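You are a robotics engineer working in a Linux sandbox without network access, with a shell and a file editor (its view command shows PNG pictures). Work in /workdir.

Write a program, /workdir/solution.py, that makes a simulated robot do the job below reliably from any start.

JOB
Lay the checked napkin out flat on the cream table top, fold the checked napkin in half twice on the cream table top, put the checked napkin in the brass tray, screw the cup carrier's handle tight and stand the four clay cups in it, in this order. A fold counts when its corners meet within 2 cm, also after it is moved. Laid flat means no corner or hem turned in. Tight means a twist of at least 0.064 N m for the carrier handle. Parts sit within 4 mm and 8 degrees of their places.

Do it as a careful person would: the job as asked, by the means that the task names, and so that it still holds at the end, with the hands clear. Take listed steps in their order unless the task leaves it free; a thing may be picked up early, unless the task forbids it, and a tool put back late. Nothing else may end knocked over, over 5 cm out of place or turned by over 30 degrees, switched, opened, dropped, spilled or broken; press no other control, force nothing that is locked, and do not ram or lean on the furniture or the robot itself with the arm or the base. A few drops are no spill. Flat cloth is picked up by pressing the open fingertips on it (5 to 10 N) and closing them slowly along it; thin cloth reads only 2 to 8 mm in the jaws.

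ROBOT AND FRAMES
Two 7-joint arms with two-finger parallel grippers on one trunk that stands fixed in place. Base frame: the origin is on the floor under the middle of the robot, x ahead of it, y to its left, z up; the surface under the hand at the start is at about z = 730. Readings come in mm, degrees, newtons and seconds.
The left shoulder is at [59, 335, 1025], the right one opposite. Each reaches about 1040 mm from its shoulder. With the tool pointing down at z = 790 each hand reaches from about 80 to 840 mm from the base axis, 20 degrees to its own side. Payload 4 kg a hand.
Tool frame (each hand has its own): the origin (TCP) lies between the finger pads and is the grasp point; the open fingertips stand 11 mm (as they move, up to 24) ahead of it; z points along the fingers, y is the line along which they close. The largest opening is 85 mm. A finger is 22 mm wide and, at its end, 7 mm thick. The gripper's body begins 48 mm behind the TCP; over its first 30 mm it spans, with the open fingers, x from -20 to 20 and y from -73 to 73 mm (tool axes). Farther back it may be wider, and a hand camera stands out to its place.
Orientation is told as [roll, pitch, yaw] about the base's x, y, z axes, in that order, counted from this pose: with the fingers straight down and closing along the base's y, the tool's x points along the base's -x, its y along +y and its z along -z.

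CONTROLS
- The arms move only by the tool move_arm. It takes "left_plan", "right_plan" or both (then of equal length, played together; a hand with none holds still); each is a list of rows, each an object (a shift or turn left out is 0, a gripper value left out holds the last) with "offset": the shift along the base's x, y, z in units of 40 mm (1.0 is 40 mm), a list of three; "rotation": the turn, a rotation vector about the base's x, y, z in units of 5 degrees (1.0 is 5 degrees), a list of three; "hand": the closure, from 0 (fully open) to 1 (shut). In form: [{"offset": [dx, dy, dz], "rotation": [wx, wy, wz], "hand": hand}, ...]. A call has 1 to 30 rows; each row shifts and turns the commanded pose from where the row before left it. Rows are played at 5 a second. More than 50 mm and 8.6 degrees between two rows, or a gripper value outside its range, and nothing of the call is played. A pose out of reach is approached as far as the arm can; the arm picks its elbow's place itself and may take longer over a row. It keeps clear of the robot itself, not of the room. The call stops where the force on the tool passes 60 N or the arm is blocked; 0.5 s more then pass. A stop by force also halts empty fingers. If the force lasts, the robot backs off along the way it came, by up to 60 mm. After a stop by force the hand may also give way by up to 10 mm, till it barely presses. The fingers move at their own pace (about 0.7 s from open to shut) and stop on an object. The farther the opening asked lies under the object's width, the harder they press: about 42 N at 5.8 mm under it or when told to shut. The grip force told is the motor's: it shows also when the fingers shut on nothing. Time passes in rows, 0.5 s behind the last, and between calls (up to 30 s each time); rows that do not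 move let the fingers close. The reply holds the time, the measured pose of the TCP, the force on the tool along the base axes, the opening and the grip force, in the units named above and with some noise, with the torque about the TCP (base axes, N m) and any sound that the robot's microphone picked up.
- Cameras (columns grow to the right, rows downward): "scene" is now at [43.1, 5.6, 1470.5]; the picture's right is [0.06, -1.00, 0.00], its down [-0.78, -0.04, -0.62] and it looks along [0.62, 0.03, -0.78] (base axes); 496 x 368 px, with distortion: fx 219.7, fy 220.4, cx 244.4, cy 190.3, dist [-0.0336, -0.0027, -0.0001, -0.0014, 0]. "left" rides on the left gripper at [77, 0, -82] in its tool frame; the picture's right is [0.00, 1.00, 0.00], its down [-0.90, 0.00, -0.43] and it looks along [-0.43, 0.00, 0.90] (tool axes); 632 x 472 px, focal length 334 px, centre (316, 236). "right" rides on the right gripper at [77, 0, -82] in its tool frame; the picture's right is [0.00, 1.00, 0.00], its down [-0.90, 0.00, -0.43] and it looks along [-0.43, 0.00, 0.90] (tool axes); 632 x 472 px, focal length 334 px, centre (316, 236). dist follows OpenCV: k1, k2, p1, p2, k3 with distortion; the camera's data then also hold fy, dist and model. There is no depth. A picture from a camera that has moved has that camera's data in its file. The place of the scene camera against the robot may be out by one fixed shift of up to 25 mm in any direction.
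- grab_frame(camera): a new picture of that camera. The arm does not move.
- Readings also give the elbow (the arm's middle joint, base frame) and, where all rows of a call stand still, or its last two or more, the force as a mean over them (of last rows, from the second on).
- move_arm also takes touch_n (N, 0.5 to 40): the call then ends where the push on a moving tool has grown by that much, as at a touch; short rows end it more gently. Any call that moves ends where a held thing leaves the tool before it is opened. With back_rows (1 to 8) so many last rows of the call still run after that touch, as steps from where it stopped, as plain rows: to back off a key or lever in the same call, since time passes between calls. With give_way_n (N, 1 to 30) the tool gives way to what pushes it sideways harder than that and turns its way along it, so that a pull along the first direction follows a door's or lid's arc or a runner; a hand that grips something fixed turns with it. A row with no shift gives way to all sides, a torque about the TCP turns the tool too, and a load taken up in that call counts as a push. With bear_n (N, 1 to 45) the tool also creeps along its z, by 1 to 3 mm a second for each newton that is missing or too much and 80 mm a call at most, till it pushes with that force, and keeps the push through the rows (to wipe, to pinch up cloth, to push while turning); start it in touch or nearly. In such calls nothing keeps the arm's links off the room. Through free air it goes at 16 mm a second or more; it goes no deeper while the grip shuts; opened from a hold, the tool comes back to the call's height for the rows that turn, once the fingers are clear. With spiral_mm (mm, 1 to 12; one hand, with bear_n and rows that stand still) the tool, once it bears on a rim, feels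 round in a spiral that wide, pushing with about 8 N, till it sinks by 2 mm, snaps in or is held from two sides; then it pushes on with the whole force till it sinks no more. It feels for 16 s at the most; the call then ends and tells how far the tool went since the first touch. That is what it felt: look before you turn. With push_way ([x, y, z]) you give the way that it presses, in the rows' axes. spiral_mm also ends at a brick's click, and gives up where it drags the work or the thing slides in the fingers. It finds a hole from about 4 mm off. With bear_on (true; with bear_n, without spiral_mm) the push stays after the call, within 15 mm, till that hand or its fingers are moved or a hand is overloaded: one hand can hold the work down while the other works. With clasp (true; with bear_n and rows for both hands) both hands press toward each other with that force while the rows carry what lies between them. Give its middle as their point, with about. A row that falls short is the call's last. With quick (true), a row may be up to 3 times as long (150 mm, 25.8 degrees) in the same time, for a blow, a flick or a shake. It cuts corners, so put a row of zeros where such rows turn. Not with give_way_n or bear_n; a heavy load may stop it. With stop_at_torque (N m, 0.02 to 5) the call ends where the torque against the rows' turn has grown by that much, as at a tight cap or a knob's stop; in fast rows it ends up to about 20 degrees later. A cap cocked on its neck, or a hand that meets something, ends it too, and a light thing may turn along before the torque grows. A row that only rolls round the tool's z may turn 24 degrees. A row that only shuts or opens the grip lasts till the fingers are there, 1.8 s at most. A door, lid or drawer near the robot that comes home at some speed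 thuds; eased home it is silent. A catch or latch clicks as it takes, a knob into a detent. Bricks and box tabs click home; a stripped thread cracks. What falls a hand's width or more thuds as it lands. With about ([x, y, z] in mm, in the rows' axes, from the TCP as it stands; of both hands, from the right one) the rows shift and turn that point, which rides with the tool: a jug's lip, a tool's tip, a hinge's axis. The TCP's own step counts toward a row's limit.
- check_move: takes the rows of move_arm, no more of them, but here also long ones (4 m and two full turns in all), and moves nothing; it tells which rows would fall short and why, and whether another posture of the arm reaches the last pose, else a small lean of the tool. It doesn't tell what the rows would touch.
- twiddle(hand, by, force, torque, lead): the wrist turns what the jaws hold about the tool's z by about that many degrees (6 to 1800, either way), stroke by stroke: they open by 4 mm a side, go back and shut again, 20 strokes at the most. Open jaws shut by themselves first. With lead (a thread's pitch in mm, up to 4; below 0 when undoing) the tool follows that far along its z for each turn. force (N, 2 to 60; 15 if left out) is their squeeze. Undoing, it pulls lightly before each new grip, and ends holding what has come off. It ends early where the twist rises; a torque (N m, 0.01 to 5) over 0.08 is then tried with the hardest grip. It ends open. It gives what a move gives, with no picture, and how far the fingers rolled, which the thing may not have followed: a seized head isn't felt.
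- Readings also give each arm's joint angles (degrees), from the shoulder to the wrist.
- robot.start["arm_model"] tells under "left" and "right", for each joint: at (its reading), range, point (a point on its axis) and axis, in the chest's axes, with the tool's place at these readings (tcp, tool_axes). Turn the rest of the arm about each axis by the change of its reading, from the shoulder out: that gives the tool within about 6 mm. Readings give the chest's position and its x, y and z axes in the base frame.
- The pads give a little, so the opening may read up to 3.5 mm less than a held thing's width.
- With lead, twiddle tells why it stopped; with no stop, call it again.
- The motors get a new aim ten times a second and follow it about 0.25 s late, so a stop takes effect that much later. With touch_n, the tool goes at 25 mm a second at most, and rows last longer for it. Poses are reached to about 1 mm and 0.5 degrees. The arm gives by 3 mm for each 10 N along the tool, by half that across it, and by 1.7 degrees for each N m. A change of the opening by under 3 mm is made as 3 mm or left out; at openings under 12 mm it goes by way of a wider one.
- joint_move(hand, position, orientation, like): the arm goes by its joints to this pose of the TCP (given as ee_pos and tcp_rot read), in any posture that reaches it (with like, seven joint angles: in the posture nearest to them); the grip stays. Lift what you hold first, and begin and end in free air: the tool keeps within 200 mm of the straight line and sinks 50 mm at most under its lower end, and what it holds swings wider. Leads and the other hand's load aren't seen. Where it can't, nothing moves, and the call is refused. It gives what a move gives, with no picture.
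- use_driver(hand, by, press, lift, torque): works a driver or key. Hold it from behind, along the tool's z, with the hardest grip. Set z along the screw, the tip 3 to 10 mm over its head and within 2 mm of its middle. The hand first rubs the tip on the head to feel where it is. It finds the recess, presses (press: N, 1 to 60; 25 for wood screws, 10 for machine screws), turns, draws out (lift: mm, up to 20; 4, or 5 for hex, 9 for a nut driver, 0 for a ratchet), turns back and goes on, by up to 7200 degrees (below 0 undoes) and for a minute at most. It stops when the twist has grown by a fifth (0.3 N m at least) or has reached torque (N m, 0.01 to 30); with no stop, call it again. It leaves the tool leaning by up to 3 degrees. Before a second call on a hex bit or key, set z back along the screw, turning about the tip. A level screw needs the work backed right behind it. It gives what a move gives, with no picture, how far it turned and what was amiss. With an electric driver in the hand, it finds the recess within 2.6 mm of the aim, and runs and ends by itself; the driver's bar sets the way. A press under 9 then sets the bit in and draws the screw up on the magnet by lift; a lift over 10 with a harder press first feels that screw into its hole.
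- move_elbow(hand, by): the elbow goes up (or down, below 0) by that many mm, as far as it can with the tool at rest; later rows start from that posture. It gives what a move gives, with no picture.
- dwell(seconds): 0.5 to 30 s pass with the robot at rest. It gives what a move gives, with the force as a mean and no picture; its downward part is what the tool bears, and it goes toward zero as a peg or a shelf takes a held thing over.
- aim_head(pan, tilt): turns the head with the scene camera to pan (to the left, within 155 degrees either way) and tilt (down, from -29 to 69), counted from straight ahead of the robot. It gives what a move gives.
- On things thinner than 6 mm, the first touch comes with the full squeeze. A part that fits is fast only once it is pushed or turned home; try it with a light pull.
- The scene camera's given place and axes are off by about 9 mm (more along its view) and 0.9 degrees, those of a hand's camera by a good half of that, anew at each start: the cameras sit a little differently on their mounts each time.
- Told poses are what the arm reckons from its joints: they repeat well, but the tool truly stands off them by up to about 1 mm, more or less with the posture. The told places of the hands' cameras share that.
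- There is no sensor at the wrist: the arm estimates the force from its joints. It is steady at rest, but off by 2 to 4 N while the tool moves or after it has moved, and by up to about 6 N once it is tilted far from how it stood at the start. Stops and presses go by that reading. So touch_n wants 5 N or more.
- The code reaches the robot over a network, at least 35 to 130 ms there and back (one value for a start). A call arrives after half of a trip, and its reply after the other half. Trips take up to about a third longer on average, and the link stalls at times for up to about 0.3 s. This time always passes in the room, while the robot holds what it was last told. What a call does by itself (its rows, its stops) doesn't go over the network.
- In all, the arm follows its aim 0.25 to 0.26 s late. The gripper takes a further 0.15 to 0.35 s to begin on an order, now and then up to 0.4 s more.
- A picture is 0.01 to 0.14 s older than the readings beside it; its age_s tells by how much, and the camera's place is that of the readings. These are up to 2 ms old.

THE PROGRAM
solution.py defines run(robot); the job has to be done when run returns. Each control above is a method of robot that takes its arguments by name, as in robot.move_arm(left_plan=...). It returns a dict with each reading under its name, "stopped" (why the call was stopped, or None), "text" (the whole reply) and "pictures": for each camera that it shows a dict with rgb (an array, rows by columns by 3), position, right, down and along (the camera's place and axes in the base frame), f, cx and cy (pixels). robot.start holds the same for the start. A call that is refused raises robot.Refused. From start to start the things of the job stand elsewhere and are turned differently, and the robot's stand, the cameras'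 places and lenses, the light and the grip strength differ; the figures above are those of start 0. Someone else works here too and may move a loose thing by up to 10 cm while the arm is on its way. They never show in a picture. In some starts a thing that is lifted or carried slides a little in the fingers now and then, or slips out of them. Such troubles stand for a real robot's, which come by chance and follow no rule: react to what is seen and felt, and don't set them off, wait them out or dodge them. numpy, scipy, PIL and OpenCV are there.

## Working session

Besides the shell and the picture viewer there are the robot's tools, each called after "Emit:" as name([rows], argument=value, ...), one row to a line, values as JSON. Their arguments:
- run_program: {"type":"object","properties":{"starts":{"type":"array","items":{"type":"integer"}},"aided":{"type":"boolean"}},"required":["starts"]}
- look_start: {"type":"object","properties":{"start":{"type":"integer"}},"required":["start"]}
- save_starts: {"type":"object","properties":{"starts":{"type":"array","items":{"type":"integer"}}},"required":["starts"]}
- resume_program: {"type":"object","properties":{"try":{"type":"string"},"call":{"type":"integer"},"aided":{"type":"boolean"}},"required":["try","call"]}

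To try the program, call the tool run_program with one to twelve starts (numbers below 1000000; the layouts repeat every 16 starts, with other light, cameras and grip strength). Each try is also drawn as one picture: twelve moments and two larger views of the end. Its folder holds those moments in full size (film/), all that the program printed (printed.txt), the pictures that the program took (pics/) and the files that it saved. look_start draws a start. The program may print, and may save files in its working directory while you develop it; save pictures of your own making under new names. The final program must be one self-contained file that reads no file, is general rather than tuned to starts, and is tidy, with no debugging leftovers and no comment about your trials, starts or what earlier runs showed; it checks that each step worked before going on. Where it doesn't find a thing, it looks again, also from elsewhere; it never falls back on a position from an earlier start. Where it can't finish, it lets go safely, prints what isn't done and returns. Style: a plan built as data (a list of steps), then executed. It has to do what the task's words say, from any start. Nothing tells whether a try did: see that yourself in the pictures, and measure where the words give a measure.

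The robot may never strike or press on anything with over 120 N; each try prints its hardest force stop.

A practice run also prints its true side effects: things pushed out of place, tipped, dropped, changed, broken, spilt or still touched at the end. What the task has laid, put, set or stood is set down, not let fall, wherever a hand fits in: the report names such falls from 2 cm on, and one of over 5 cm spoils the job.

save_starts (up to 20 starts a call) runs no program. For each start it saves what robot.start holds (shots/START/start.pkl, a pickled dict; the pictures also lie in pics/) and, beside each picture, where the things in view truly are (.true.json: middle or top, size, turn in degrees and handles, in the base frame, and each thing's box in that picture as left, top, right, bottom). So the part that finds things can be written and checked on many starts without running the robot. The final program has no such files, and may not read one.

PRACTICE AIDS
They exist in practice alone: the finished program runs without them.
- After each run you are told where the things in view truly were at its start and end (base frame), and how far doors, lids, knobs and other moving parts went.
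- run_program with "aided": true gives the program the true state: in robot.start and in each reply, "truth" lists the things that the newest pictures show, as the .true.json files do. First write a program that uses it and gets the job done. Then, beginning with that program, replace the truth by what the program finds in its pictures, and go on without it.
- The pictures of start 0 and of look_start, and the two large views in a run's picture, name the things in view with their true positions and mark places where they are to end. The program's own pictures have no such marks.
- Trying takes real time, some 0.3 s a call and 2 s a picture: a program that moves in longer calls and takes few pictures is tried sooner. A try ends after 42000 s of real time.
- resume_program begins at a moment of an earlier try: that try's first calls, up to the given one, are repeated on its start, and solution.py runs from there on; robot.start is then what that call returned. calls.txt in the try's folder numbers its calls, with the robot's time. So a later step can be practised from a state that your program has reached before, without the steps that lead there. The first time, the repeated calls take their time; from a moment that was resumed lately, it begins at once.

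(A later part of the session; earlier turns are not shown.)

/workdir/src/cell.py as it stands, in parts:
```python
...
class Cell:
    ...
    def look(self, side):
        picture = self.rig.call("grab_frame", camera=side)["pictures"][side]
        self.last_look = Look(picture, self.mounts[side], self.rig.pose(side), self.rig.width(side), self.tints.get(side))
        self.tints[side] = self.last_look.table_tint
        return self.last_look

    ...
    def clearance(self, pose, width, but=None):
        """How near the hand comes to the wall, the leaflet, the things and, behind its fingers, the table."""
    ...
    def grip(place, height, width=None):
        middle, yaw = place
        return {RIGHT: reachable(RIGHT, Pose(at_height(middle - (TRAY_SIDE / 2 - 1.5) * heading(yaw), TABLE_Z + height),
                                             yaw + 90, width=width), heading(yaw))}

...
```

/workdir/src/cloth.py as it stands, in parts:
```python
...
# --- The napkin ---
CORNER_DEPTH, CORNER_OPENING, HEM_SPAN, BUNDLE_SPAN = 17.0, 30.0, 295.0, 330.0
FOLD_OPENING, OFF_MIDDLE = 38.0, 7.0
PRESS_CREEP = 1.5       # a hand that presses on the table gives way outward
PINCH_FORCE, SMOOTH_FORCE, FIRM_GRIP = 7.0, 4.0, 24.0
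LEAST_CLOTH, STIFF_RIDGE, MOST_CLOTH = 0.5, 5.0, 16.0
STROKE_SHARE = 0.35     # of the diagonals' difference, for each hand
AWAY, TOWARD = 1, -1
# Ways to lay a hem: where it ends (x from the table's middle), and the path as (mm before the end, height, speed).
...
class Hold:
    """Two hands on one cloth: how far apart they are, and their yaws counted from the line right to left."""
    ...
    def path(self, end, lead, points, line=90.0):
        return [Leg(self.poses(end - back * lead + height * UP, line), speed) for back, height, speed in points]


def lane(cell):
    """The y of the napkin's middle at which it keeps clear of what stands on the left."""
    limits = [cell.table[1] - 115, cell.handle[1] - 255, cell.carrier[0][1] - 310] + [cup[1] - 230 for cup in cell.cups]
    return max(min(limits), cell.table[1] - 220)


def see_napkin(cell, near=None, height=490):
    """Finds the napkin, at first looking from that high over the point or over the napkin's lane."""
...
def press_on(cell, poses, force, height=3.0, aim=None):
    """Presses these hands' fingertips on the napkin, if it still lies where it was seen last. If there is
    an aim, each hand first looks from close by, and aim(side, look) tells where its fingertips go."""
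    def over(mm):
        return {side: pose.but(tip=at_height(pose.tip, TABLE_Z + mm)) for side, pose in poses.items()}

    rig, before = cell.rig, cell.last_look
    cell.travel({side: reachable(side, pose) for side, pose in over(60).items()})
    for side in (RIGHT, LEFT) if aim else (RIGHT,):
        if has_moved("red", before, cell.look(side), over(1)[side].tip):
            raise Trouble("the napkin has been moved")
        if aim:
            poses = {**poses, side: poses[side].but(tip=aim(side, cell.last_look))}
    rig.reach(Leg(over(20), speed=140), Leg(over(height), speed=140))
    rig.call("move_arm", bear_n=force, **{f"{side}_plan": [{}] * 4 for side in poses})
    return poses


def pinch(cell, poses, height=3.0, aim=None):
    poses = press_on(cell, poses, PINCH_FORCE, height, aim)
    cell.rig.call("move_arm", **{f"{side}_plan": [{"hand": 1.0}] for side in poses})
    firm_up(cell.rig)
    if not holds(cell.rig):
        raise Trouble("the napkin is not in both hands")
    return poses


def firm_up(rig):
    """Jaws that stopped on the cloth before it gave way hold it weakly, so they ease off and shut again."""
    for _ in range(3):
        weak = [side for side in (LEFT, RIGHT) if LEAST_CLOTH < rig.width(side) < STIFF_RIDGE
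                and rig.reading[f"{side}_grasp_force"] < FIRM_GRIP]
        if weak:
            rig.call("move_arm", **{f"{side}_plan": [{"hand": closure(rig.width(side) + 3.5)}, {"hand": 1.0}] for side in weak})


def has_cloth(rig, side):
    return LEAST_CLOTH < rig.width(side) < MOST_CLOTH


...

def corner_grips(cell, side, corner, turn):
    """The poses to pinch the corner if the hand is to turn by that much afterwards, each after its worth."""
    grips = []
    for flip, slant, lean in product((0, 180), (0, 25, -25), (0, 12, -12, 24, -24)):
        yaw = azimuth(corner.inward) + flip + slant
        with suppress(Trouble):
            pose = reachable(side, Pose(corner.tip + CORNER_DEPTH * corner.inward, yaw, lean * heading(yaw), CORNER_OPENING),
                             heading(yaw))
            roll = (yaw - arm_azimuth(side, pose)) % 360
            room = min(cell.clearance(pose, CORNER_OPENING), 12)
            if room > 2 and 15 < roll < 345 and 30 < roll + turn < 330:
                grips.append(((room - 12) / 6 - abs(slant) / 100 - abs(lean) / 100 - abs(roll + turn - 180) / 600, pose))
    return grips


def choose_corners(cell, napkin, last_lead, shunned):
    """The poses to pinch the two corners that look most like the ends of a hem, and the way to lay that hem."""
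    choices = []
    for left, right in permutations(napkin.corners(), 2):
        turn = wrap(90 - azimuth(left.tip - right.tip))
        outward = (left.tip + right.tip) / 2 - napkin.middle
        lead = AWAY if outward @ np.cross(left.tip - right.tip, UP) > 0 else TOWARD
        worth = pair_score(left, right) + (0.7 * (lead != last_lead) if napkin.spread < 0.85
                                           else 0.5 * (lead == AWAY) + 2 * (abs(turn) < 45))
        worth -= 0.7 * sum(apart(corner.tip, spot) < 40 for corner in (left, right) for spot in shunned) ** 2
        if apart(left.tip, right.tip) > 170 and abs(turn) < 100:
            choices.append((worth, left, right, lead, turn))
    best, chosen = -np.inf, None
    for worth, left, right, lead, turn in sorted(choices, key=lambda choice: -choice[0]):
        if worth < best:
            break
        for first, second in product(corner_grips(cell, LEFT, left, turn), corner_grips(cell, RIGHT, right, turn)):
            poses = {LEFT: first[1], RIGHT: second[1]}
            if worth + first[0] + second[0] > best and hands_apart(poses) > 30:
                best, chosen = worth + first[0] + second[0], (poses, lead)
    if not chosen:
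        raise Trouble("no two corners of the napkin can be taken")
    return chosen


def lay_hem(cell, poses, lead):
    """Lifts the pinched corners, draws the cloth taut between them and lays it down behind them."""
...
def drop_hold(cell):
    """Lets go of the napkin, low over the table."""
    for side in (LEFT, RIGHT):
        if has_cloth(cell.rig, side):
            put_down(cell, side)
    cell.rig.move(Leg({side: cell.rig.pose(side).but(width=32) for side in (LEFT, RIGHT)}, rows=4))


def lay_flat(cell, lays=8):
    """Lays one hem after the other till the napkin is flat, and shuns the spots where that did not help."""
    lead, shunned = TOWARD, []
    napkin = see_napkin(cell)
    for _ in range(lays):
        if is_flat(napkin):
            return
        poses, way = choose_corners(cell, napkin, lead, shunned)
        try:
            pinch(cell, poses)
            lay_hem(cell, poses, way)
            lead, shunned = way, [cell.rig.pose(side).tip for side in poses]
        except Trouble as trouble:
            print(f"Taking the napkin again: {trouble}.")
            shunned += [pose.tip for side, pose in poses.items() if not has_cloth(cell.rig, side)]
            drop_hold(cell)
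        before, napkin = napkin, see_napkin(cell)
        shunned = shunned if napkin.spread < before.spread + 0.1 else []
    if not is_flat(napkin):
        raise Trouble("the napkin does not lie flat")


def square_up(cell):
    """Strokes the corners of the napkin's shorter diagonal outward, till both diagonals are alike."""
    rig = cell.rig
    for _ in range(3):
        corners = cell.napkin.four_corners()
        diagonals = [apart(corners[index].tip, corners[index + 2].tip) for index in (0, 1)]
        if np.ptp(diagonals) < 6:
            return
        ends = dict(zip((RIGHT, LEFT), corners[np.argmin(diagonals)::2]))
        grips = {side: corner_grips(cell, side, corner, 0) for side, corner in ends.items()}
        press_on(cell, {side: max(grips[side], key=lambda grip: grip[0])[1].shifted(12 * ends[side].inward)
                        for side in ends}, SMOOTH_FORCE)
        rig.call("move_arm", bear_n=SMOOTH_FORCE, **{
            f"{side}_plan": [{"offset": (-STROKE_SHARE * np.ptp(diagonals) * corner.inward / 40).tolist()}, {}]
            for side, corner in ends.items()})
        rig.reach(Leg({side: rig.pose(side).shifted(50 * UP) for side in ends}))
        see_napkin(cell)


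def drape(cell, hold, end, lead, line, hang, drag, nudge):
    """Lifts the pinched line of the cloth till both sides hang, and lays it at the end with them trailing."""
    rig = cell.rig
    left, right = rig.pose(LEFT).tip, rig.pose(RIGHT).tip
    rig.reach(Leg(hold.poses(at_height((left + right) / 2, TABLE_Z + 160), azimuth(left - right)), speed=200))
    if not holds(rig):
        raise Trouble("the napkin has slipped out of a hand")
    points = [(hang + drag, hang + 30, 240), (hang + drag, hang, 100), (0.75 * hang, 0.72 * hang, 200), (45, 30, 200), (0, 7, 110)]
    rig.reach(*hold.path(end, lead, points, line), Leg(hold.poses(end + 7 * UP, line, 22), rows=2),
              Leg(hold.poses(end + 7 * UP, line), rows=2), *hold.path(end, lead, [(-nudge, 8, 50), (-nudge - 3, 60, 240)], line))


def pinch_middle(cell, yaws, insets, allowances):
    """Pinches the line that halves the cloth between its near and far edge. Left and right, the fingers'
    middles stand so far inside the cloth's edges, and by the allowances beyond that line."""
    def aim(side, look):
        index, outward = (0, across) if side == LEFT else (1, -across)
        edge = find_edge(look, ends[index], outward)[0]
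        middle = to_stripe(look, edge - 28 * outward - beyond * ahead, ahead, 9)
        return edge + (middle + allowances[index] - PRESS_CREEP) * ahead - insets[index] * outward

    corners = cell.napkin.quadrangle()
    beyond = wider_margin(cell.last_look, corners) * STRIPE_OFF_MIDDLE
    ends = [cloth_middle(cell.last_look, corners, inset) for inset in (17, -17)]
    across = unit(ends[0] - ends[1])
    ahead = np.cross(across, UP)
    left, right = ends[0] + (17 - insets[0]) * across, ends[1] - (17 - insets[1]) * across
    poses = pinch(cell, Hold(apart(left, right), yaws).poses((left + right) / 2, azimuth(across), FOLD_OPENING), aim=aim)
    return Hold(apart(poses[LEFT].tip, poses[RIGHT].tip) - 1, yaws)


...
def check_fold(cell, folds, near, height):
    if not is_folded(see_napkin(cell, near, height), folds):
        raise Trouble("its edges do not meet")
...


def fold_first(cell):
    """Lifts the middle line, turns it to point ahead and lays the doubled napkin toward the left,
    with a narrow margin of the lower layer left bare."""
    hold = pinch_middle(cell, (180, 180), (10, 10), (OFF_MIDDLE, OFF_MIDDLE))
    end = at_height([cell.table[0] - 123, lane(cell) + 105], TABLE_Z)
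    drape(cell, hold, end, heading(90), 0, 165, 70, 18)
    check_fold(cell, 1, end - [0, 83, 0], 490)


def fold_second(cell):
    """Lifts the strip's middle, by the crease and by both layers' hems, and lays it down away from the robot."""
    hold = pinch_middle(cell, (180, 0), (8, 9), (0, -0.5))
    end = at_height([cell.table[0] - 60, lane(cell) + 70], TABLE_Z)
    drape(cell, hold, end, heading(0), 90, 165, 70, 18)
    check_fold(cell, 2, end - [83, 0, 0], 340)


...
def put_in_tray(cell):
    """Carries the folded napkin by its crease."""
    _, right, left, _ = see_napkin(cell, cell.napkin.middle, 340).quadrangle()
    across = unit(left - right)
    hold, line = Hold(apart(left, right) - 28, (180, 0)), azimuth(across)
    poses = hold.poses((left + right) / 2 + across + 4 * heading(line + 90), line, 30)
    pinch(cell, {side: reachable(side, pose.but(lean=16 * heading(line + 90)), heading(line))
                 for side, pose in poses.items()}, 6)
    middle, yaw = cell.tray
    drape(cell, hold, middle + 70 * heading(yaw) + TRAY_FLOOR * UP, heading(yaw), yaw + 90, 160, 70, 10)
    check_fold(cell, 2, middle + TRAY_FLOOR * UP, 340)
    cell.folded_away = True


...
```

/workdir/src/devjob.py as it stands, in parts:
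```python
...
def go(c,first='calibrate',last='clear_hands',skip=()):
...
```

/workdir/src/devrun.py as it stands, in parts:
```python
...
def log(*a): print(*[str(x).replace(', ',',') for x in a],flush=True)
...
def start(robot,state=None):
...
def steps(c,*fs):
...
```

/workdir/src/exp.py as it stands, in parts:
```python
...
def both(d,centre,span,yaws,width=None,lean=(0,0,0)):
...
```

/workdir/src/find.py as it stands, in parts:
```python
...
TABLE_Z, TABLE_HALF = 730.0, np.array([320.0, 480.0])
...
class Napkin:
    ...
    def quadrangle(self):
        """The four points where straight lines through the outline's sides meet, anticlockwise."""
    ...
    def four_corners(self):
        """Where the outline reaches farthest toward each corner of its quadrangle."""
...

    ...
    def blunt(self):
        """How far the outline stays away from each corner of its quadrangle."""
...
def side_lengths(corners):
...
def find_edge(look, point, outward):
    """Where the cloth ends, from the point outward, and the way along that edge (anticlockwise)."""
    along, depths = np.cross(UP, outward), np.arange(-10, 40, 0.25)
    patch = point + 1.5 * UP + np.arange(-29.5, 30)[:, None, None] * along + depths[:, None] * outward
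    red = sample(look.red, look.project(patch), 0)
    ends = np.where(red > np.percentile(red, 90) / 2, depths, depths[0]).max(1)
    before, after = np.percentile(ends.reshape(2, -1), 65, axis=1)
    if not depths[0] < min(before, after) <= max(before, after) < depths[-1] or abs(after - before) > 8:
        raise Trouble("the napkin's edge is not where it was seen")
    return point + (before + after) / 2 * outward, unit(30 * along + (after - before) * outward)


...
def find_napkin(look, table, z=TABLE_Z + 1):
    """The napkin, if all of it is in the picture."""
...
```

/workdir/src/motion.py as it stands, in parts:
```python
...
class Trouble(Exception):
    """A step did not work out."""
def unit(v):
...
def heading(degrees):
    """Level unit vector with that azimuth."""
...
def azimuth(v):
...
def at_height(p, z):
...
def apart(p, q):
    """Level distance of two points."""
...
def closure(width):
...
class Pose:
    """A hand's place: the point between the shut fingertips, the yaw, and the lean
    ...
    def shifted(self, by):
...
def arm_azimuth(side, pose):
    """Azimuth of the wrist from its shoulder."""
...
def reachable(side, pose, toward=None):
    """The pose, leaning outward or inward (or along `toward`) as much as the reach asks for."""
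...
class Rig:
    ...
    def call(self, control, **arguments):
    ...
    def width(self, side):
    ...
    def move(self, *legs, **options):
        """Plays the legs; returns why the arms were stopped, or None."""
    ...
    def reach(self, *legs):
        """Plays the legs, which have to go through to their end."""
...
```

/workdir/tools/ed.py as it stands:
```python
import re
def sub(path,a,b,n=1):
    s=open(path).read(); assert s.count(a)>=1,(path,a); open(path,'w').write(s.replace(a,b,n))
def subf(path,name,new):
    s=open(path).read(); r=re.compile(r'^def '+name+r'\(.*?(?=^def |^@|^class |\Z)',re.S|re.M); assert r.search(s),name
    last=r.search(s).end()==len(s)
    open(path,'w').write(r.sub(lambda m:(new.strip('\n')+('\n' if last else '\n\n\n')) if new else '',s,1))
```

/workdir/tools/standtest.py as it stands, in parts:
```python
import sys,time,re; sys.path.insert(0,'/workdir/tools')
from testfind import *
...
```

```bash
cd /workdir; cat > /tmp/e.py <<'E'
import sys; sys.path.insert(0,'/workdir/tools')
from ed import *
P='src/cloth.py'
subf(P,'firm_up','''def firm_up(rig):
    """Jaws that stopped on the cloth before it gave way hold it weakly, so they ease off and shut again."""
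    for _ in range(2):
        weak = [side for side in (LEFT, RIGHT) if has_cloth(rig, side) and rig.reading[f"{side}_grasp_force"] < FIRM_GRIP]
        if weak:
            rig.call("move_arm", **{f"{side}_plan": [{"hand": closure(rig.width(side) + 3.5)}, {"hand": 1.0}] for side in weak})
''')
subf(P,'corner_grips','''def corner_grips(cell, side, corner, turn, opening=CORNER_OPENING):
    """The poses to pinch the corner if the hand is to turn by that much afterwards, each after its worth."""
    grips = []
    for flip, slant, lean in product((0, 180), (0, 25, -25), (0, 12, -12, 24, -24)):
        yaw = azimuth(corner.inward) + flip + slant
        with suppress(Trouble):
            pose = Pose(corner.tip + (opening / 2 + 2) * corner.inward, yaw, lean * heading(yaw), opening)
            pose = reachable(side, pose, heading(yaw))
            roll = (yaw - arm_azimuth(side, pose)) % 360
            room = min(cell.clearance(pose, opening), 12)
            if room > 2 and 15 < roll < 345 and 30 < roll + turn < 330:
                grips.append(((room - 12) / 6 - abs(slant) / 100 - abs(lean) / 100 - abs(roll + turn - 180) / 600, pose))
    return grips
''')
sub(P,'def choose_corners(cell, napkin, last_lead, shunned):','def choose_corners(cell, napkin, last_lead, shunned, opening):')
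sub(P,'''        for first, second in product(corner_grips(cell, LEFT, left, turn), corner_grips(cell, RIGHT, right, turn)):''',
'''        for first, second in product(corner_grips(cell, LEFT, left, turn, opening),
                                     corner_grips(cell, RIGHT, right, turn, opening)):''')
subf(P,'is_flat','''def is_open(napkin):
    """Whether no more than wrinkles are left."""
    return napkin.spread > 0.9 and side_lengths(napkin.quadrangle()).min() > NAPKIN_SIDE - 26 and napkin.blunt().max() < 11


def is_flat(napkin):
    return (napkin.spread > 0.935 and side_lengths(napkin.quadrangle()).min() > NAPKIN_SIDE - 19
            and napkin.blunt().max() < 9)


def smooth(cell):
    """Strokes the corners of the napkin's shorter diagonal outward, till it is flat and square."""
    rig = cell.rig
    for _ in range(4):
        corners = cell.napkin.four_corners()
        diagonals = [apart(corners[index].tip, corners[index + 2].tip) for index in (0, 1)]
        ends = dict(zip((RIGHT, LEFT), corners[np.argmin(diagonals)::2]))
        grips = {side: corner_grips(cell, side, corner, 0) for side, corner in ends.items()}
        if not is_open(cell.napkin) or not all(grips.values()) or (is_flat(cell.napkin) and np.ptp(diagonals) < 4):
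            return
        press_on(cell, {side: max(grips[side], key=lambda grip: grip[0])[1].shifted(12 * ends[side].inward)
                        for side in ends}, SMOOTH_FORCE)
        stroke = 2.5 + 0.35 * (max(*diagonals, TAUT_DIAGONAL) - min(diagonals))
        rig.call("move_arm", bear_n=SMOOTH_FORCE, **{
            f"{side}_plan": [{"offset": (-stroke * corner.inward / 40).tolist()}, {}] for side, corner in ends.items()})
        rig.reach(Leg({side: rig.pose(side).shifted(50 * UP) for side in ends}))
        see_napkin(cell)
''')
subf(P,'square_up','')
subf(P,'lay_flat','''def lay_flat(cell, lays=8):
    """Lays one hem after the other and smooths the napkin till it is flat. Spots where laying did not
    help are shunned, and after a miss the jaws take in more cloth."""
    lead, shunned, opening = TOWARD, [], CORNER_OPENING
    see_napkin(cell)
    smooth(cell)
    for _ in range(lays):
        before = cell.napkin
        if is_flat(before):
            return
        poses, way = choose_corners(cell, before, lead, shunned, opening)
        try:
            pinch(cell, poses)
            lay_hem(cell, poses, way)
            lead, shunned, opening = way, [cell.rig.pose(side).tip for side in poses], CORNER_OPENING
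        except Trouble as trouble:
            print(f"Taking the napkin again: {trouble}.")
            shunned += [pose.tip for side, pose in poses.items() if not has_cloth(cell.rig, side)]
            opening = FOLD_OPENING
            drop_hold(cell)
        shunned = shunned if see_napkin(cell).spread < before.spread + 0.1 else []
        smooth(cell)
    if not is_flat(cell.napkin):
        raise Trouble("the napkin does not lie flat")
''')
sub(P,"CORNER_DEPTH, CORNER_OPENING, HEM_SPAN, BUNDLE_SPAN = 17.0, 30.0, 295.0, 330.0","CORNER_OPENING, HEM_SPAN, BUNDLE_SPAN, TAUT_DIAGONAL = 30.0, 295.0, 330.0, 462.0")
sub(P,"STROKE_SHARE = 0.35     # of the diagonals' difference, for each hand\n","")
subf(P,'fold_second','''def slip_off_upper_layer(cell):
    """Jaws that a flat-topped ridge of the upper layer keeps apart leave the lower layer loose.
    So they move out to where that one lies bare."""
    rig = cell.rig
    for _ in range(2):
        if rig.width(RIGHT) > STIFF_RIDGE:
            eased = rig.pose(RIGHT).but(width=15)
            moved = eased.shifted(6 * unit(eased.tip - rig.pose(LEFT).tip))
            rig.move(*(Leg({RIGHT: pose}, rows=2) for pose in (eased, eased.shifted(4 * UP), moved.shifted(4 * UP), moved)))
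            rig.call("move_arm", right_plan=[{"hand": 1.0}])
            firm_up(rig)


def fold_second(cell):
    """Lifts the strip's middle, by the crease and by both layers' hems, and lays it down away from the robot."""
    pinch_middle(cell, (180, 0), (8, 9), FOLD2_AIM)
    slip_off_upper_layer(cell)
    end = at_height([cell.table[0] - 60, lane(cell) + 70], TABLE_Z)
    drape(cell, (180, 0), end, heading(0), 90, 165, 70, 18)
    check_fold(cell, 2, end - [83, 0, 0], 340)
''')
sub(P,"AWAY, TOWARD = 1, -1","FOLD2_AIM = (0, 0)\nAWAY, TOWARD = 1, -1")
sub(P,'''def drape(cell, hold, end, lead, line, hang, drag, nudge):''','''def drape(cell, yaws, end, lead, line, hang, drag, nudge):''')
sub(P,'''    left, right = rig.pose(LEFT).tip, rig.pose(RIGHT).tip
    rig.reach(Leg(hold.poses(at_height((left''','''    left, right = rig.pose(LEFT).tip, rig.pose(RIGHT).tip
    hold = Hold(apart(left, right) - 1, yaws)
    rig.reach(Leg(hold.poses(at_height((left''')
sub(P,'''    poses = pinch(cell, Hold(apart(left, right), yaws).poses((left + right) / 2, azimuth(across), FOLD_OPENING), aim=aim)
    return Hold(apart(poses[LEFT].tip, poses[RIGHT].tip) - 1, yaws)''','''    pinch(cell, Hold(apart(left, right), yaws).poses((left + right) / 2, azimuth(across), FOLD_OPENING), aim=aim)''')
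sub(P,'''    hold = pinch_middle(cell, (180, 180), (10, 10), (OFF_MIDDLE, OFF_MIDDLE))''','''    pinch_middle(cell, (180, 180), (10, 10), (OFF_MIDDLE, OFF_MIDDLE))''')
sub(P,'''drape(cell, hold, end, heading(90), 0, 165, 70, 18)''','''drape(cell, (180, 180), end, heading(90), 0, 165, 70, 18)''')
sub(P,'''drape(cell, hold, middle + 70''','''drape(cell, hold.yaws, middle + 70''')
E
python3 /tmp/e.py; cat > solution.py <<'E'
import sys; sys.path.insert(0,'/workdir/src')
from devjob import *
def run(robot):
    cloth.FOLD_OPENING=32; cloth.FOLD2_AIM=(0,-8); cloth.PRESS_CREEP=1
    c=start(robot,'047_start1/states/052.pkl'); c.napkin=find_napkin(c.look(RIGHT),c.table,732)
    steps(c,fold_second); log(c.rig.grips)
E
python3 -c "
import sys; sys.path.insert(0,'src'); import devjob"; python3 -m pyflakes src/cloth.py 2>/dev/null | grep -v "may be undefined" | head
```

```text
(no output)
```

Emit:
resume_program(try="058_start1", call=52, aided=true)

```text
start 1: the program ran to its end; ended at 148 s after 12 calls; force stops 0; side effects: none; picture: runs/068_start1/film.png
truly, at the start (base frame, mm): checked napkin middle [676.0, -50.0, 746.0], its own corners [[720.0, 58.0, 738.0], [650.0, -24.0, 730.0], [648.0, -169.0, 757.0], [760.0, -65.0, 732.0]], 19% lying open; cream table top top [670.0, 10.0, 730.0], turned -90.0 degrees; tea tray top [555.0, -289.0, 734.0], turned -81.0 degrees; cup carrier middle [465.0, 384.0, 753.0], turned 96.0 degrees; clay tea cup middle [615.0, 265.0, 762.0], turned -154.0 degrees; clay tea cup middle [611.0, 405.0, 762.0], turned 141.0 degrees; clay tea cup middle [710.0, 442.0, 762.0], turned -91.0 degrees; clay tea cup middle [715.0, 275.0, 762.0], turned -89.0 degrees; carrier handle middle [674.0, 161.0, 793.0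], turned -57.0 degrees; brass tray middle [555.0, -289.0, 741.0], turned -81.0 degrees
truly, at the end (base frame, mm): checked napkin middle [542.0, -31.0, 734.0], its own corners [[454.0, -99.0, 731.0], [455.0, -109.0, 732.0], [465.0, -125.0, 733.0], [473.0, -112.0, 738.0]], 26% lying open; cream table top top [670.0, 10.0, 730.0], turned -90.0 degrees; tea tray top [854.0, -335.0, 734.0], turned -90.0 degrees; cup carrier middle [465.0, 384.0, 753.0], turned 96.0 degrees; clay tea cup middle [615.0, 265.0, 762.0], turned -154.0 degrees; clay tea cup middle [611.0, 405.0, 762.0], turned 141.0 degrees; clay tea cup middle [710.0, 442.0, 762.0], turned -91.0 degrees; clay tea cup middle [715.0, 275.0, 762.0], turned -89.0 degrees; carrier handle middle [674.0, 161.0, 793.0], turned -57.0 degrees; carrier leaflet middle [863.0, 215.0, 863.0], turned -88.0 degrees
   aim l[-0.0,-0.5] at[1.1,-2.1,2.5] r[-8.3,-1.4] at[2.1,1.1,2.4]
   pinch l[-124,-10] y271 l0  r[-122,-156] y91 l0  32.7:3.5,9,8/6.4,14,11 34.6:1.9,33,3/1.9,31,3
[12] nap 0.25 s[170,165,163,180] b[10,7,0,14] | GAP 28 [[0,-8,12,1],[1,-7,2,2],[2,3,-14,3],[3,11,-1,8]]
[12] t=148 rt=158 done fold_second
[]
```

```bash
cd /workdir; cat > /tmp/e.py <<'E'
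import sys; sys.path.insert(0,'/workdir/tools')
from ed import *
P='src/cloth.py'
subf(P,'slip_off_upper_layer','')
subf(P,'fold_second','''def fold_second(cell):
    """Lifts the strip's middle, by the crease and by both layers' hems, and lays it down away from the robot."""
    pinch_middle(cell, (180, 0), (8, 9), 0)
    if cell.rig.width(RIGHT) > STIFF_RIDGE:
        cell.rig.call("move_arm", bear_n=SMOOTH_FORCE, **both([{}, {"hand": closure(FOLD_OPENING)}, {}]))
        raise Trouble("a stiff ridge keeps the jaws off the lower layer")
    end = at_height([cell.table[0] - 60, lane(cell) + 70], TABLE_Z)
    drape(cell, (180, 0), end, heading(0), 90, 165, 70, 18)
    check_fold(cell, 2, end - [83, 0, 0], 340)
''')
sub(P,"FOLD2_AIM = (0, 0)\n","")
sub(P,"(10, 10), (OFF_MIDDLE, OFF_MIDDLE))","(10, 10), OFF_MIDDLE)")
sub(P,"def pinch_middle(cell, yaws, insets, allowances):","def pinch_middle(cell, yaws, insets, allowance):")
sub(P,"and by the allowances beyond","and by the allowance beyond")
sub(P,"allowances[index] - PRESS_CREEP","allowance - PRESS_CREEP")
sub(P,"edge = find_edge(look, ends[index], outward)[0]","edge = find_edge(look, ends[index], outward)")
sub(P,'''**{f"{side}_plan": [{}] * 4 for side in poses})''','''**both([{}] * 4))''')
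sub(P,'''**{f"{side}_plan": [{"hand": 1.0}] for side in poses})''','''**both([{"hand": 1.0}]))''')
sub(P,"def lane(cell):",'''def both(rows):
    return {"left_plan": rows, "right_plan": rows}


def lane(cell):''')
sub(P,"OFF_MIDDLE = 38.0, 7.0","OFF_MIDDLE = 38.0, 7.5")
F='src/find.py'
sub(F,'''"""Where the cloth ends, from the point outward, and the way along that edge (anticlockwise)."""''','''"""Where the cloth ends, from the point outward."""''')
sub(F,"return point + (before + after) / 2 * outward, unit(30 * along + (after - before) * outward)","return point + (before + after) / 2 * outward")
E
python3 /tmp/e.py; cat > solution.py <<'E'
import sys; sys.path.insert(0,'/workdir/src')
from devjob import *
def run(robot): go(start(robot))
E
python3 -c "
import sys; sys.path.insert(0,'src'); import devjob"; sed -n '/^def pinch_middle/,/^def is_folded/p' src/cloth.py
```

```text
def pinch_middle(cell, yaws, insets, allowance):
    """Pinches the line that halves the cloth between its near and far edge. Left and right, the fingers'
    middles stand so far inside the cloth's edges, and by the allowance beyond that line."""
    def aim(side, look):
        index, outward = (0, across) if side == LEFT else (1, -across)
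        edge = find_edge(look, ends[index], outward)
        middle = to_stripe(look, edge - 28 * outward - beyond * ahead, ahead, 9)
        return edge + (middle + allowance - PRESS_CREEP) * ahead - insets[index] * outward

    corners = cell.napkin.quadrangle()
    beyond = wider_margin(cell.last_look, corners) * STRIPE_OFF_MIDDLE
    ends = [cloth_middle(cell.last_look, corners, inset) for inset in (17, -17)]
    across = unit(ends[0] - ends[1])
    ahead = np.cross(across, UP)
    left, right = ends[0] + (17 - insets[0]) * across, ends[1] - (17 - insets[1]) * across
    pinch(cell, Hold(apart(left, right), yaws).poses((left + right) / 2, azimuth(across), FOLD_OPENING), aim=aim)


def is_folded(napkin, folds):
```

Emit:
run_program(starts=[202,217], aided=true)

```text
start 202: the program ran to its end; ended at 508 s after 202 calls; force stops 0; side effects: none; picture: runs/069_start202/film.png
truly, at the start (base frame, mm): checked napkin middle [714.0, 108.0, 747.0], its own corners [[762.0, 208.0, 731.0], [676.0, 130.0, 731.0], [692.0, -19.0, 731.0], [771.0, 94.0, 731.0]], 17% lying open; cream table top top [720.0, 110.0, 730.0], turned -90.0 degrees; tea tray top [674.0, -184.0, 734.0], turned -95.0 degrees; cup carrier middle [520.0, 447.0, 753.0], turned -84.0 degrees; clay tea cup middle [667.0, 460.0, 762.0], turned -32.0 degrees; clay tea cup middle [638.0, 277.0, 762.0], turned 129.0 degrees; clay tea cup middle [691.0, 544.0, 762.0], turned 3.0 degrees; clay tea cup middle [769.0, 431.0, 762.0], turned -90.0 degrees; carrier handle middle [686.0, 376.0, 793.0], turned -61.0 degrees; brass tray middle [674.0, -184.0, 741.0], turned -95.0 degrees
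truly, at the end (base frame, mm): checked napkin middle [666.0, -188.0, 738.0], its own corners [[583.0, -264.0, 735.0], [588.0, -273.0, 735.0], [573.0, -262.0, 735.0], [577.0, -259.0, 739.0]], 26% lying open; cream table top top [720.0, 110.0, 730.0], turned -90.0 degrees; tea tray top [675.0, -182.0, 734.0], turned -94.0 degrees; cup carrier middle [520.0, 447.0, 753.0], turned -84.0 degrees; clay tea cup middle [483.0, 399.0, 771.0], turned -41.0 degrees; clay tea cup middle [568.0, 409.0, 771.0], turned 149.0 degrees; clay tea cup middle [557.0, 495.0, 771.0], turned 103.0 degrees; clay tea cup middle [472.0, 484.0, 771.0], turned -90.0 degrees; carrier handle middle [520.0, 447.0, 828.0], turned -50.0 degrees; brass tray middle [675.0, -182.0, 741.0], turned -94.0 degrees; carrier leaflet middle [920.0, 338.0, 863.0], turned -88.0 degrees; microwave door middle [678.0, -604.0, 1051.0], turned to 0.0 degrees (shut 0.0, open 100.0)
truly, parts that move: microwave door turns from 0 (shut) to 100 (open) degrees: 0 at the start, 0 to 0 on the way, 0 at the end; microwave turntable turns from 0 (shut) to 90 (open) degrees: 0 at the start, 0 to 0 on the way, 0 at the end
8
[53] nap 0.94 s[319,332,323,326] b[1,5,5,3] tips 461/449 | 0.95 diag 470/456 [[34,58,1],[-293,49,2],[-292,-280,9],[35,-268,2]]
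[61] nap 0.96 s[324,333,327,329] b[0,5,4,4] tips 463/457 | 0.97 diag 472/466 [[36,58,1],[-297,53,1],[-293,-280,9],[37,-272,2]]
[69] nap 0.97 s[326,334,328,329] b[0,5,4,3] tips 463/460 | 0.98 diag 472/469 [[36,58,1],[-298,54,1],[-294,-280,8],[38,-273,2]]
[69] t=154 rt=864 done lay_flat
   aim l[6.0,1.6] at[1.6,-0.4,1.5] r[6.4,-1.7] at[1.1,1.3,2.3]
   pinch l[-132,46] y271 l0  r[-128,-265] y271 l0  62.7:1.9,32,9/1.9,32,8
[80] nap 0.49 s[341,168,332,153] b[1,8,1,1] | top-bot far[0,1][-7,-14,6] near[2,3][10,3,3] len 343/326
   aim l[-1.4,-0.6] at[1.4,-0.7,2.2] r[-1.2,-1.4] at[2.1,0.7,3.0]
   pinch l[-123,-11] y273 l0  r[-116,-154] y93 l0  88.9:2.9,11,10/2.9,15,9 90.8:2.6,32,0/2.6,32,5
[91] nap 0.26 s[177,165,170,178] b[14,4,2,1] | GAP 22 [[0,7,0,1],[1,8,-8,1],[2,-12,2,2],[3,-3,6,6]]
[91] t=202 rt=1150 done fold_second
[99] nap 0.26 s[177,165,170,179] b[14,3,3,0] | GAP 22 [[0,7,0,1],[1,8,-8,1],[2,-12,2,2],[3,-3,6,6]]
   pinch l[-46,24] y270 l23  r[-47,-113] y90 l38  28.8:1.9,32,2/1.6,32,8
[108] nap 0.26 s[168,168,169,178] b[13,5,1,1] | GAP 19 [[0,3,0,5],[1,8,-8,5],[2,-7,2,5],[3,-3,6,9]]
[108] t=242 rt=1327 done put_in_tray
  [118] carrier False [([-200,336,23],-84,0)] h [([-34,265,63],-61,0)]
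  [120] carrier False [([-200,336,23],-84,0)] h [([-34,265,63],-61,0)]
  [125] take handle L[-34,265,101] y180 l0 w26.9 er193 err[0.1,0.3]
  [129] lower 1.1 L[-200,336,138] y190 l-0 w26.9 er165 carr err[-0.2,0.6] -0.1
[131] t=275 rt=1407 done set_handle
  twist 0.04 [130,130,130,130,130,130,130,130,22]
  twist 0.12 [130,130,130,130,130,130,130,130,22,0]
  twist 0.24 [130,130,130,130,130,130,130,130,22,0,0]
[163] t=431 rt=1719 done tighten
  [165] cups 4 loose 4 lying False
  [168] take ea cup L[-51,350,38] y200 l-6 w56.0 er206 err[-0.6,-0.4]
  [172] lower -0.3 L[-235,289,47] y190 l-6 w56.0 er227 carr err[0.3,-0.5] 0.3
  [176] take ea cup L[-86,167,39] y170 l12 w55.7 er290 err[0.5,-0.2]
  [180] lower 0.2 L[-157,297,48] y190 l12 w55.7 er212 carr err[0.3,-0.1] 0.2
  [184] take ea cup L[51,320,39] y190 l-6 w55.7 er210 err[-0.5,0.6]
  [188] lower 0.8 L[-245,374,48] y190 l-6 w55.7 er175 carr err[0.1,0.2] 0.2
  [192] take ea cup L[-30,440,39] y90 l18 w56.3 er163 err[1.5,-0.8]
  [196] lower -0.6 L[-169,382,48] y190 l18 w56.3 er163 carr err[0.1,0.2] 0.2
  [201] cups 4 loose 0 lying False
[201] t=506 rt=1881 done stand_cups
The job is done.
elbow room 120

start 217: the program ran to its end; ended at 492 s after 192 calls; force stops 0; side effects: none; picture: runs/069_start217/film.png
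truly, at the start (base frame, mm): checked napkin middle [563.0, -7.0, 747.0], its own corners [[653.0, 74.0, 731.0], [541.0, 18.0, 731.0], [473.0, -99.0, 731.0], [600.0, -28.0, 743.0]], 17% lying open; cream table top top [620.0, 10.0, 730.0], turned -90.0 degrees; tea tray top [584.0, -310.0, 734.0], turned -92.0 degrees; cup carrier middle [439.0, 369.0, 753.0], turned 89.0 degrees; clay tea cup middle [656.0, 198.0, 762.0], turned 112.0 degrees; clay tea cup middle [397.0, 129.0, 762.0], turned -122.0 degrees; clay tea cup middle [622.0, 421.0, 762.0], turned -34.0 degrees; clay tea cup middle [596.0, 301.0, 762.0], turned -21.0 degrees; carrier handle middle [561.0, 209.0, 793.0], turned -86.0 degrees; brass tray middle [584.0, -310.0, 741.0], turned -92.0 degrees; carrier leaflet middle [819.0, 250.0, 863.0], turned -90.0 degrees
truly, at the end (base frame, mm): checked napkin middle [582.0, -308.0, 738.0], its own corners [[501.0, -381.0, 735.0], [503.0, -394.0, 735.0], [497.0, -396.0, 740.0], [498.0, -376.0, 741.0]], 25% lying open; cream table top top [620.0, 10.0, 730.0], turned -90.0 degrees; tea tray top [584.0, -310.0, 734.0], turned -91.0 degrees; cup carrier middle [440.0, 345.0, 753.0], turned 86.0 degrees; clay tea cup middle [400.0, 391.0, 771.0], turned 126.0 degrees; clay tea cup middle [395.0, 305.0, 771.0], turned -91.0 degrees; clay tea cup middle [487.0, 387.0, 771.0], turned 14.0 degrees; clay tea cup middle [479.0, 300.0, 771.0], turned -58.0 degrees; carrier handle middle [440.0, 345.0, 828.0], turned -78.0 degrees; brass tray middle [584.0, -310.0, 741.0], turned -91.0 degrees; carrier leaflet middle [819.0, 250.0, 863.0], turned -90.0 degrees; microwave door middle [578.0, -704.0, 1051.0], turned to 0.0 degrees (shut 0.0, open 100.0)
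truly, parts that move: microwave turntable turns from 0 (shut) to 90 (open) degrees: 0 at the start, 0 to 0 on the way, 0 at the end; microwave door turns from 0 (shut) to 100 (open) degrees: 0 at the start, 0 to 0 on the way, 0 at the end
,-0
   laid -1 301 rt674
[48] nap 0.91 s[315,329,313,322] b[4,10,2,1] tips 455/440 | 0.92 diag 464/446 [[22,65,13],[-299,52,12],[-302,-267,10],[23,-256,1]]
[56] nap 0.95 s[326,331,319,329] b[3,7,0,2] tips 460/456 | 0.96 diag 468/463 [[24,65,13],[-304,58,9],[-305,-268,5],[29,-264,1]]
[56] t=133 rt=720 done lay_flat
   aim l[6.8,3.7] at[1.0,-1.3,1.7] r[6.2,-2.7] at[0.8,0.2,1.9]
   pinch l[-139,52] y270 l0  r[-138,-257] y270 l0  46.9:2.0,8,8/2.4,7,8 48.9:2.0,31,-0/2.0,31,0
[68] nap 0.49 s[332,163,332,165] b[1,5,1,2] | top-bot far[1,0][4,16,6] near[2,3][6,15,1] len 333/331
   aim l[-0.2,-4.8] at[0.3,-1.0,2.1] r[-1.0,-3.0] at[1.5,1.5,3.0]
   pinch l[-124,-9] y270 l0  r[-123,-155] y90 l0  75.2:2.4,8,8/4.1,6,10 77.7:2.0,31,2/2.0,30,1
[79] nap 0.26 s[168,165,170,175] b[1,5,1,3] | GAP 23 [[0,3,3,1],[1,4,-9,1],[2,-6,-7,5],[3,-2,12,7]]
[79] t=190 rt=1104 done fold_second
[87] nap 0.26 s[168,165,169,175] b[2,5,1,3] | GAP 23 [[0,3,3,1],[1,4,-9,1],[2,-6,-7,5],[3,-2,12,7]]
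   pinch l[-48,25] y270 l16  r[-47,-112] y90 l16  15.7:2.4,30,6/1.5,30,4
[96] nap 0.25 s[164,165,169,174] b[1,4,3,3] | GAP 21 [[0,1,6,5],[1,3,-7,5],[2,-2,-10,10],[3,-1,11,11]]
[96] t=228 rt=1227 done put_in_tray
  [106] carrier False [([-181,358,23],89,0)] h [([-59,198,63],-86,0)]
  [109] take arrier L[-181,358,37] y190 l0 w5.6 er135 err[0.2,0.4]
  [113] carrier False [([-180,334,23],86,0)] h [([-59,198,63],-86,0)]
  [115] carrier False [([-180,334,23],86,0)] h [([-59,198,63],-86,0)]
  [120] take handle L[-59,199,100] y170 l0 w26.9 er199 err[0.4,1.0]
  [124] lower 0.6 L[-180,334,138] y180 l0 w26.9 er142 carr err[0.1,0.5] -0.2
[126] t=277 rt=1339 done set_handle
  twist 0.06 [130,130,130,130,130,130,130,130,22]
  twist 0.34 [130,130,130,130,130,130,130,130,22,0]
[153] t=415 rt=1619 done tighten
  [155] cups 4 loose 4 lying False
  [158] take ea cup L[-220,118,39] y150 l-6 w56.4 er254 err[0.5,0.5]
  [162] lower 0.7 L[-223,295,48] y180 l-6 w56.4 er171 carr err[0.3,-0.0] -0.4
  [166] take ea cup L[39,187,39] y170 l-6 w56.4 er223 err[0.9,0.2]
  [170] lower -0.0 L[-217,381,48] y180 l-6 w55.9 er120 carr err[-0.2,0.6] -0.4
  [174] take ea cup L[-31,290,40] y180 l18 w55.6 er177 err[0.4,0.5]
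  [178] lower 0.2 L[-147,293,49] y140 l18 w55.3 er194 carr err[-0.5,1.2] -0.5
  [182] take ea cup L[-2,414,39] y130 l12 w54.7 er115 err[-0.4,0.1]
  [186] lower 0.6 L[-139,373,49] y180 l12 w54.4 er129 carr err[-0.5,1.2] -0.5
  [191] cups 4 loose 0 lying False
[191] t=490 rt=1781 done stand_cups
The job is done.
elbow room 95
```

```bash
cd /workdir
head -12 runs/069_start202/printed.txt | cut -c1-170; head -12 runs/069_start217/printed.txt | cut -c1-170; ls runs/069_start202/shots | tr '\n' ' '; python3 tools/close.py 3 75 2.8 069_start202/state.pkl 731.5 069_start202:71,72,82 069_start217:58,59,70
```

```text
[8] t=22 rt=43 done survey
[16] nap 0.17 s[92,195,89,234] b[28,4,5,13] | 0.17
   pinch l[24,83] y216 l0  r[16,-101] y142 l22  50.8:3.2,9,7/2.6,5,8 53.8:2.9,32,1/1.9,32,3
   laid 1 331 rt380
[29] nap 0.40 s[121,431,216,235] b[17,39,17,1] | 0.41
   pinch l[-118,-27] y156 l0  r[-4,-307] y254 l0  87.0:1.6,32,7/2.6,3,8 88.9:1.6,32,7/1.9,32,3
   laid -1 294 rt563
[41] nap 0.93 s[318,322,321,332] b[3,30,1,1] tips 464/424 | 0.93 diag 469/395 [[31,65,8],[-294,54,7],[-288,-279,5],[1,-208,1]]
   pinch l[-282,41] y134 l0  r[-274,-265] y226 l0  15.3:2.9,4,8/2.6,4,7 17.3:1.6,32,3/1.9,32,1
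   laid -1 294 rt778
[53] nap 0.94 s[319,332,323,326] b[1,5,5,3] tips 461/449 | 0.95 diag 470/456 [[34,58,1],[-293,49,2],[-292,-280,9],[35,-268,2]]
[61] nap 0.96 s[324,333,327,329] b[0,5,4,4] tips 463/457 | 0.97 diag 472/466 [[36,58,1],[-297,53,1],[-293,-280,9],[37,-272,2]]
[6] t=22 rt=41 done survey
[14] nap 0.16 s[79,233,100,191] b[4,1,20,2] | 0.17
   pinch l[12,55] y200 l0  r[-77,-112] y116 l0  51.3:2.7,5,9/3.2,5,8 54.3:2.0,31,4/2.4,31,3
   laid 1 330 rt392
[27] nap 0.42 s[104,403,216,259] b[19,24,13,4] | 0.43
   pinch l[-125,-44] y161 l0  r[-7,-314] y255 l0  82.1:0.0,24,8/2.0,31,7
Taking the napkin again: the napkin is not in both hands.
[35] nap 0.42 s[78,361,224,342] b[24,11,12,2] | 0.43
   pinch l[-128,-49] y162 l0  r[-5,-311] y254 l0  2.6:2.4,9,6/2.4,4,10 5.0:2.0,31,2/2.0,31,-0
   laid -1 301 rt674
[48] nap 0.91 s[315,329,313,322] b[4,10,2,1] tips 455/440 | 0.92 diag 464/446 [[22,65,13],[-299,52,12],[-302,-267,10],[23,-256,1]]
[56] nap 0.95 s[326,331,319,329] b[3,7,0,2] tips 460/456 | 0.96 diag 468/463 [[24,65,13],[-304,58,9],[-305,-268,5],[29,-264,1]]
004_right.pkl 006_left.pkl 008_left.pkl 010_right.pkl 012_right.pkl 016_right.pkl 018_right.pkl 029_right.pkl 031_right.pkl 041_right.pkl 043_right.pkl 053_right.pkl 055_right.pkl 061_right.pkl 063_right.pkl 069_right.pkl 071_right.pkl 072_left.pkl 080_right.pkl 082_right.pkl 083_left.pkl 091_right.pkl 093_right.pkl 095_right.pkl 099_right.pkl 101_right.pkl 108_right.pkl 110_right.pkl 112_right.pkl 116_left.pkl 118_left.pkl 120_left.pkl 122_left.pkl 124_left.pkl 127_left.pkl 130_left.pkl 165_left.pkl 167_left.pkl 170_left.pkl 175_left.pkl 178_left.pkl 183_left.pkl 186_left.pkl 191_left.pkl 194_left.pkl 199_left.pkl 201_left.pkl 
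```

View /workdir/viz/a.png

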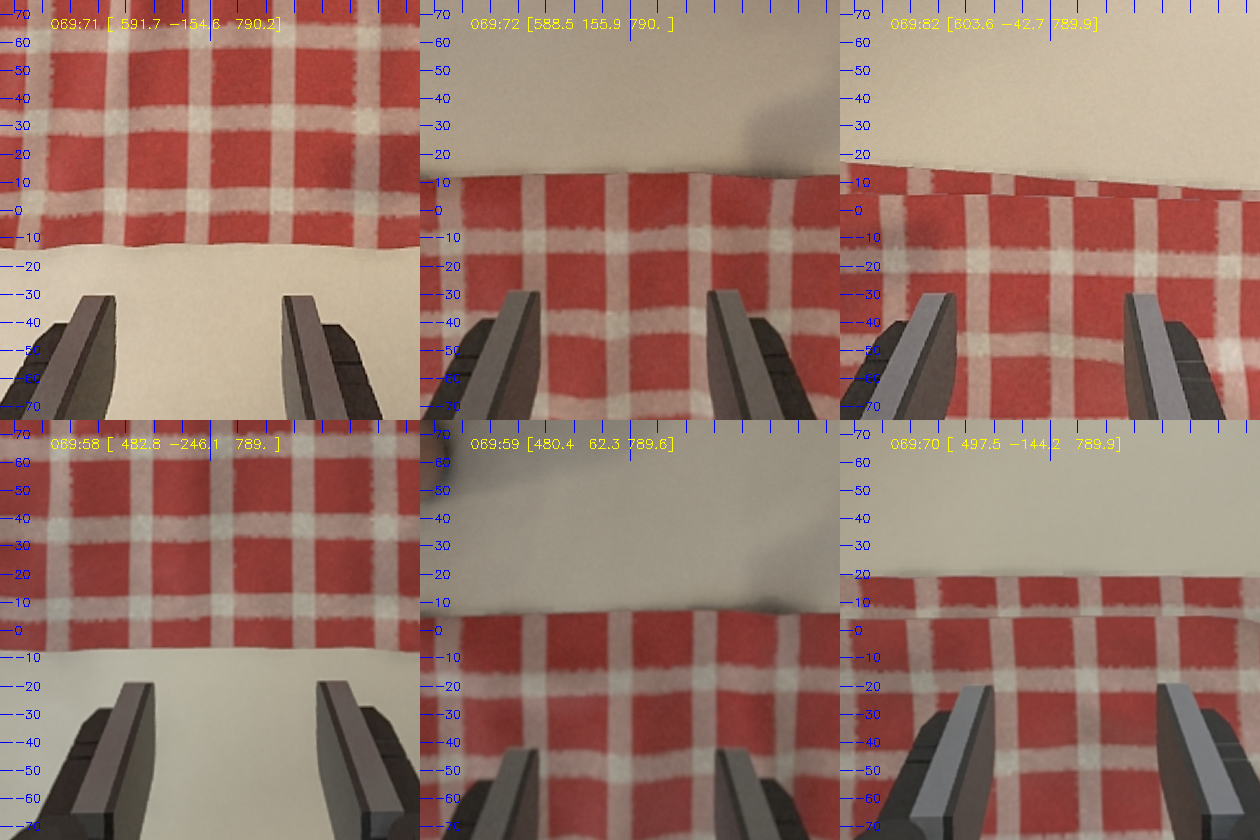

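```bash
cd /workdir; ls -l --time-style=full-iso runs/069_start2*/shots/00[46]_* runs/069_start2*/shots/19*_left.pkl runs/069_start2*/film.png | awk '{print $7,$9}'; grep -n "grab_frame" runs/069_start217/calls.txt | sed -n 9,16p
```

```text
00:00:00.000000000 runs/069_start202/film.png
17:57:08.964819769 runs/069_start202/shots/004_right.pkl
17:57:14.431329079 runs/069_start202/shots/006_left.pkl
18:27:16.669743209 runs/069_start202/shots/191_left.pkl
18:27:35.300193905 runs/069_start202/shots/194_left.pkl
18:27:51.952108745 runs/069_start202/shots/199_left.pkl
00:00:00.000000000 runs/069_start217/film.png
17:57:12.736228426 runs/069_start217/shots/004_right.pkl
17:57:17.167973936 runs/069_start217/shots/006_left.pkl
18:26:17.309635162 runs/069_start217/shots/191_left.pkl
35:35 89.1 s grab_frame
37:37 94.1 s grab_frame
48:48 120.8 s grab_frame
50:50 125.2 s grab_frame
56:56 133.5 s grab_frame
58:58 138.3 s grab_frame
59:59 138.5 s grab_frame
68:68 162.5 s grab_frame
```

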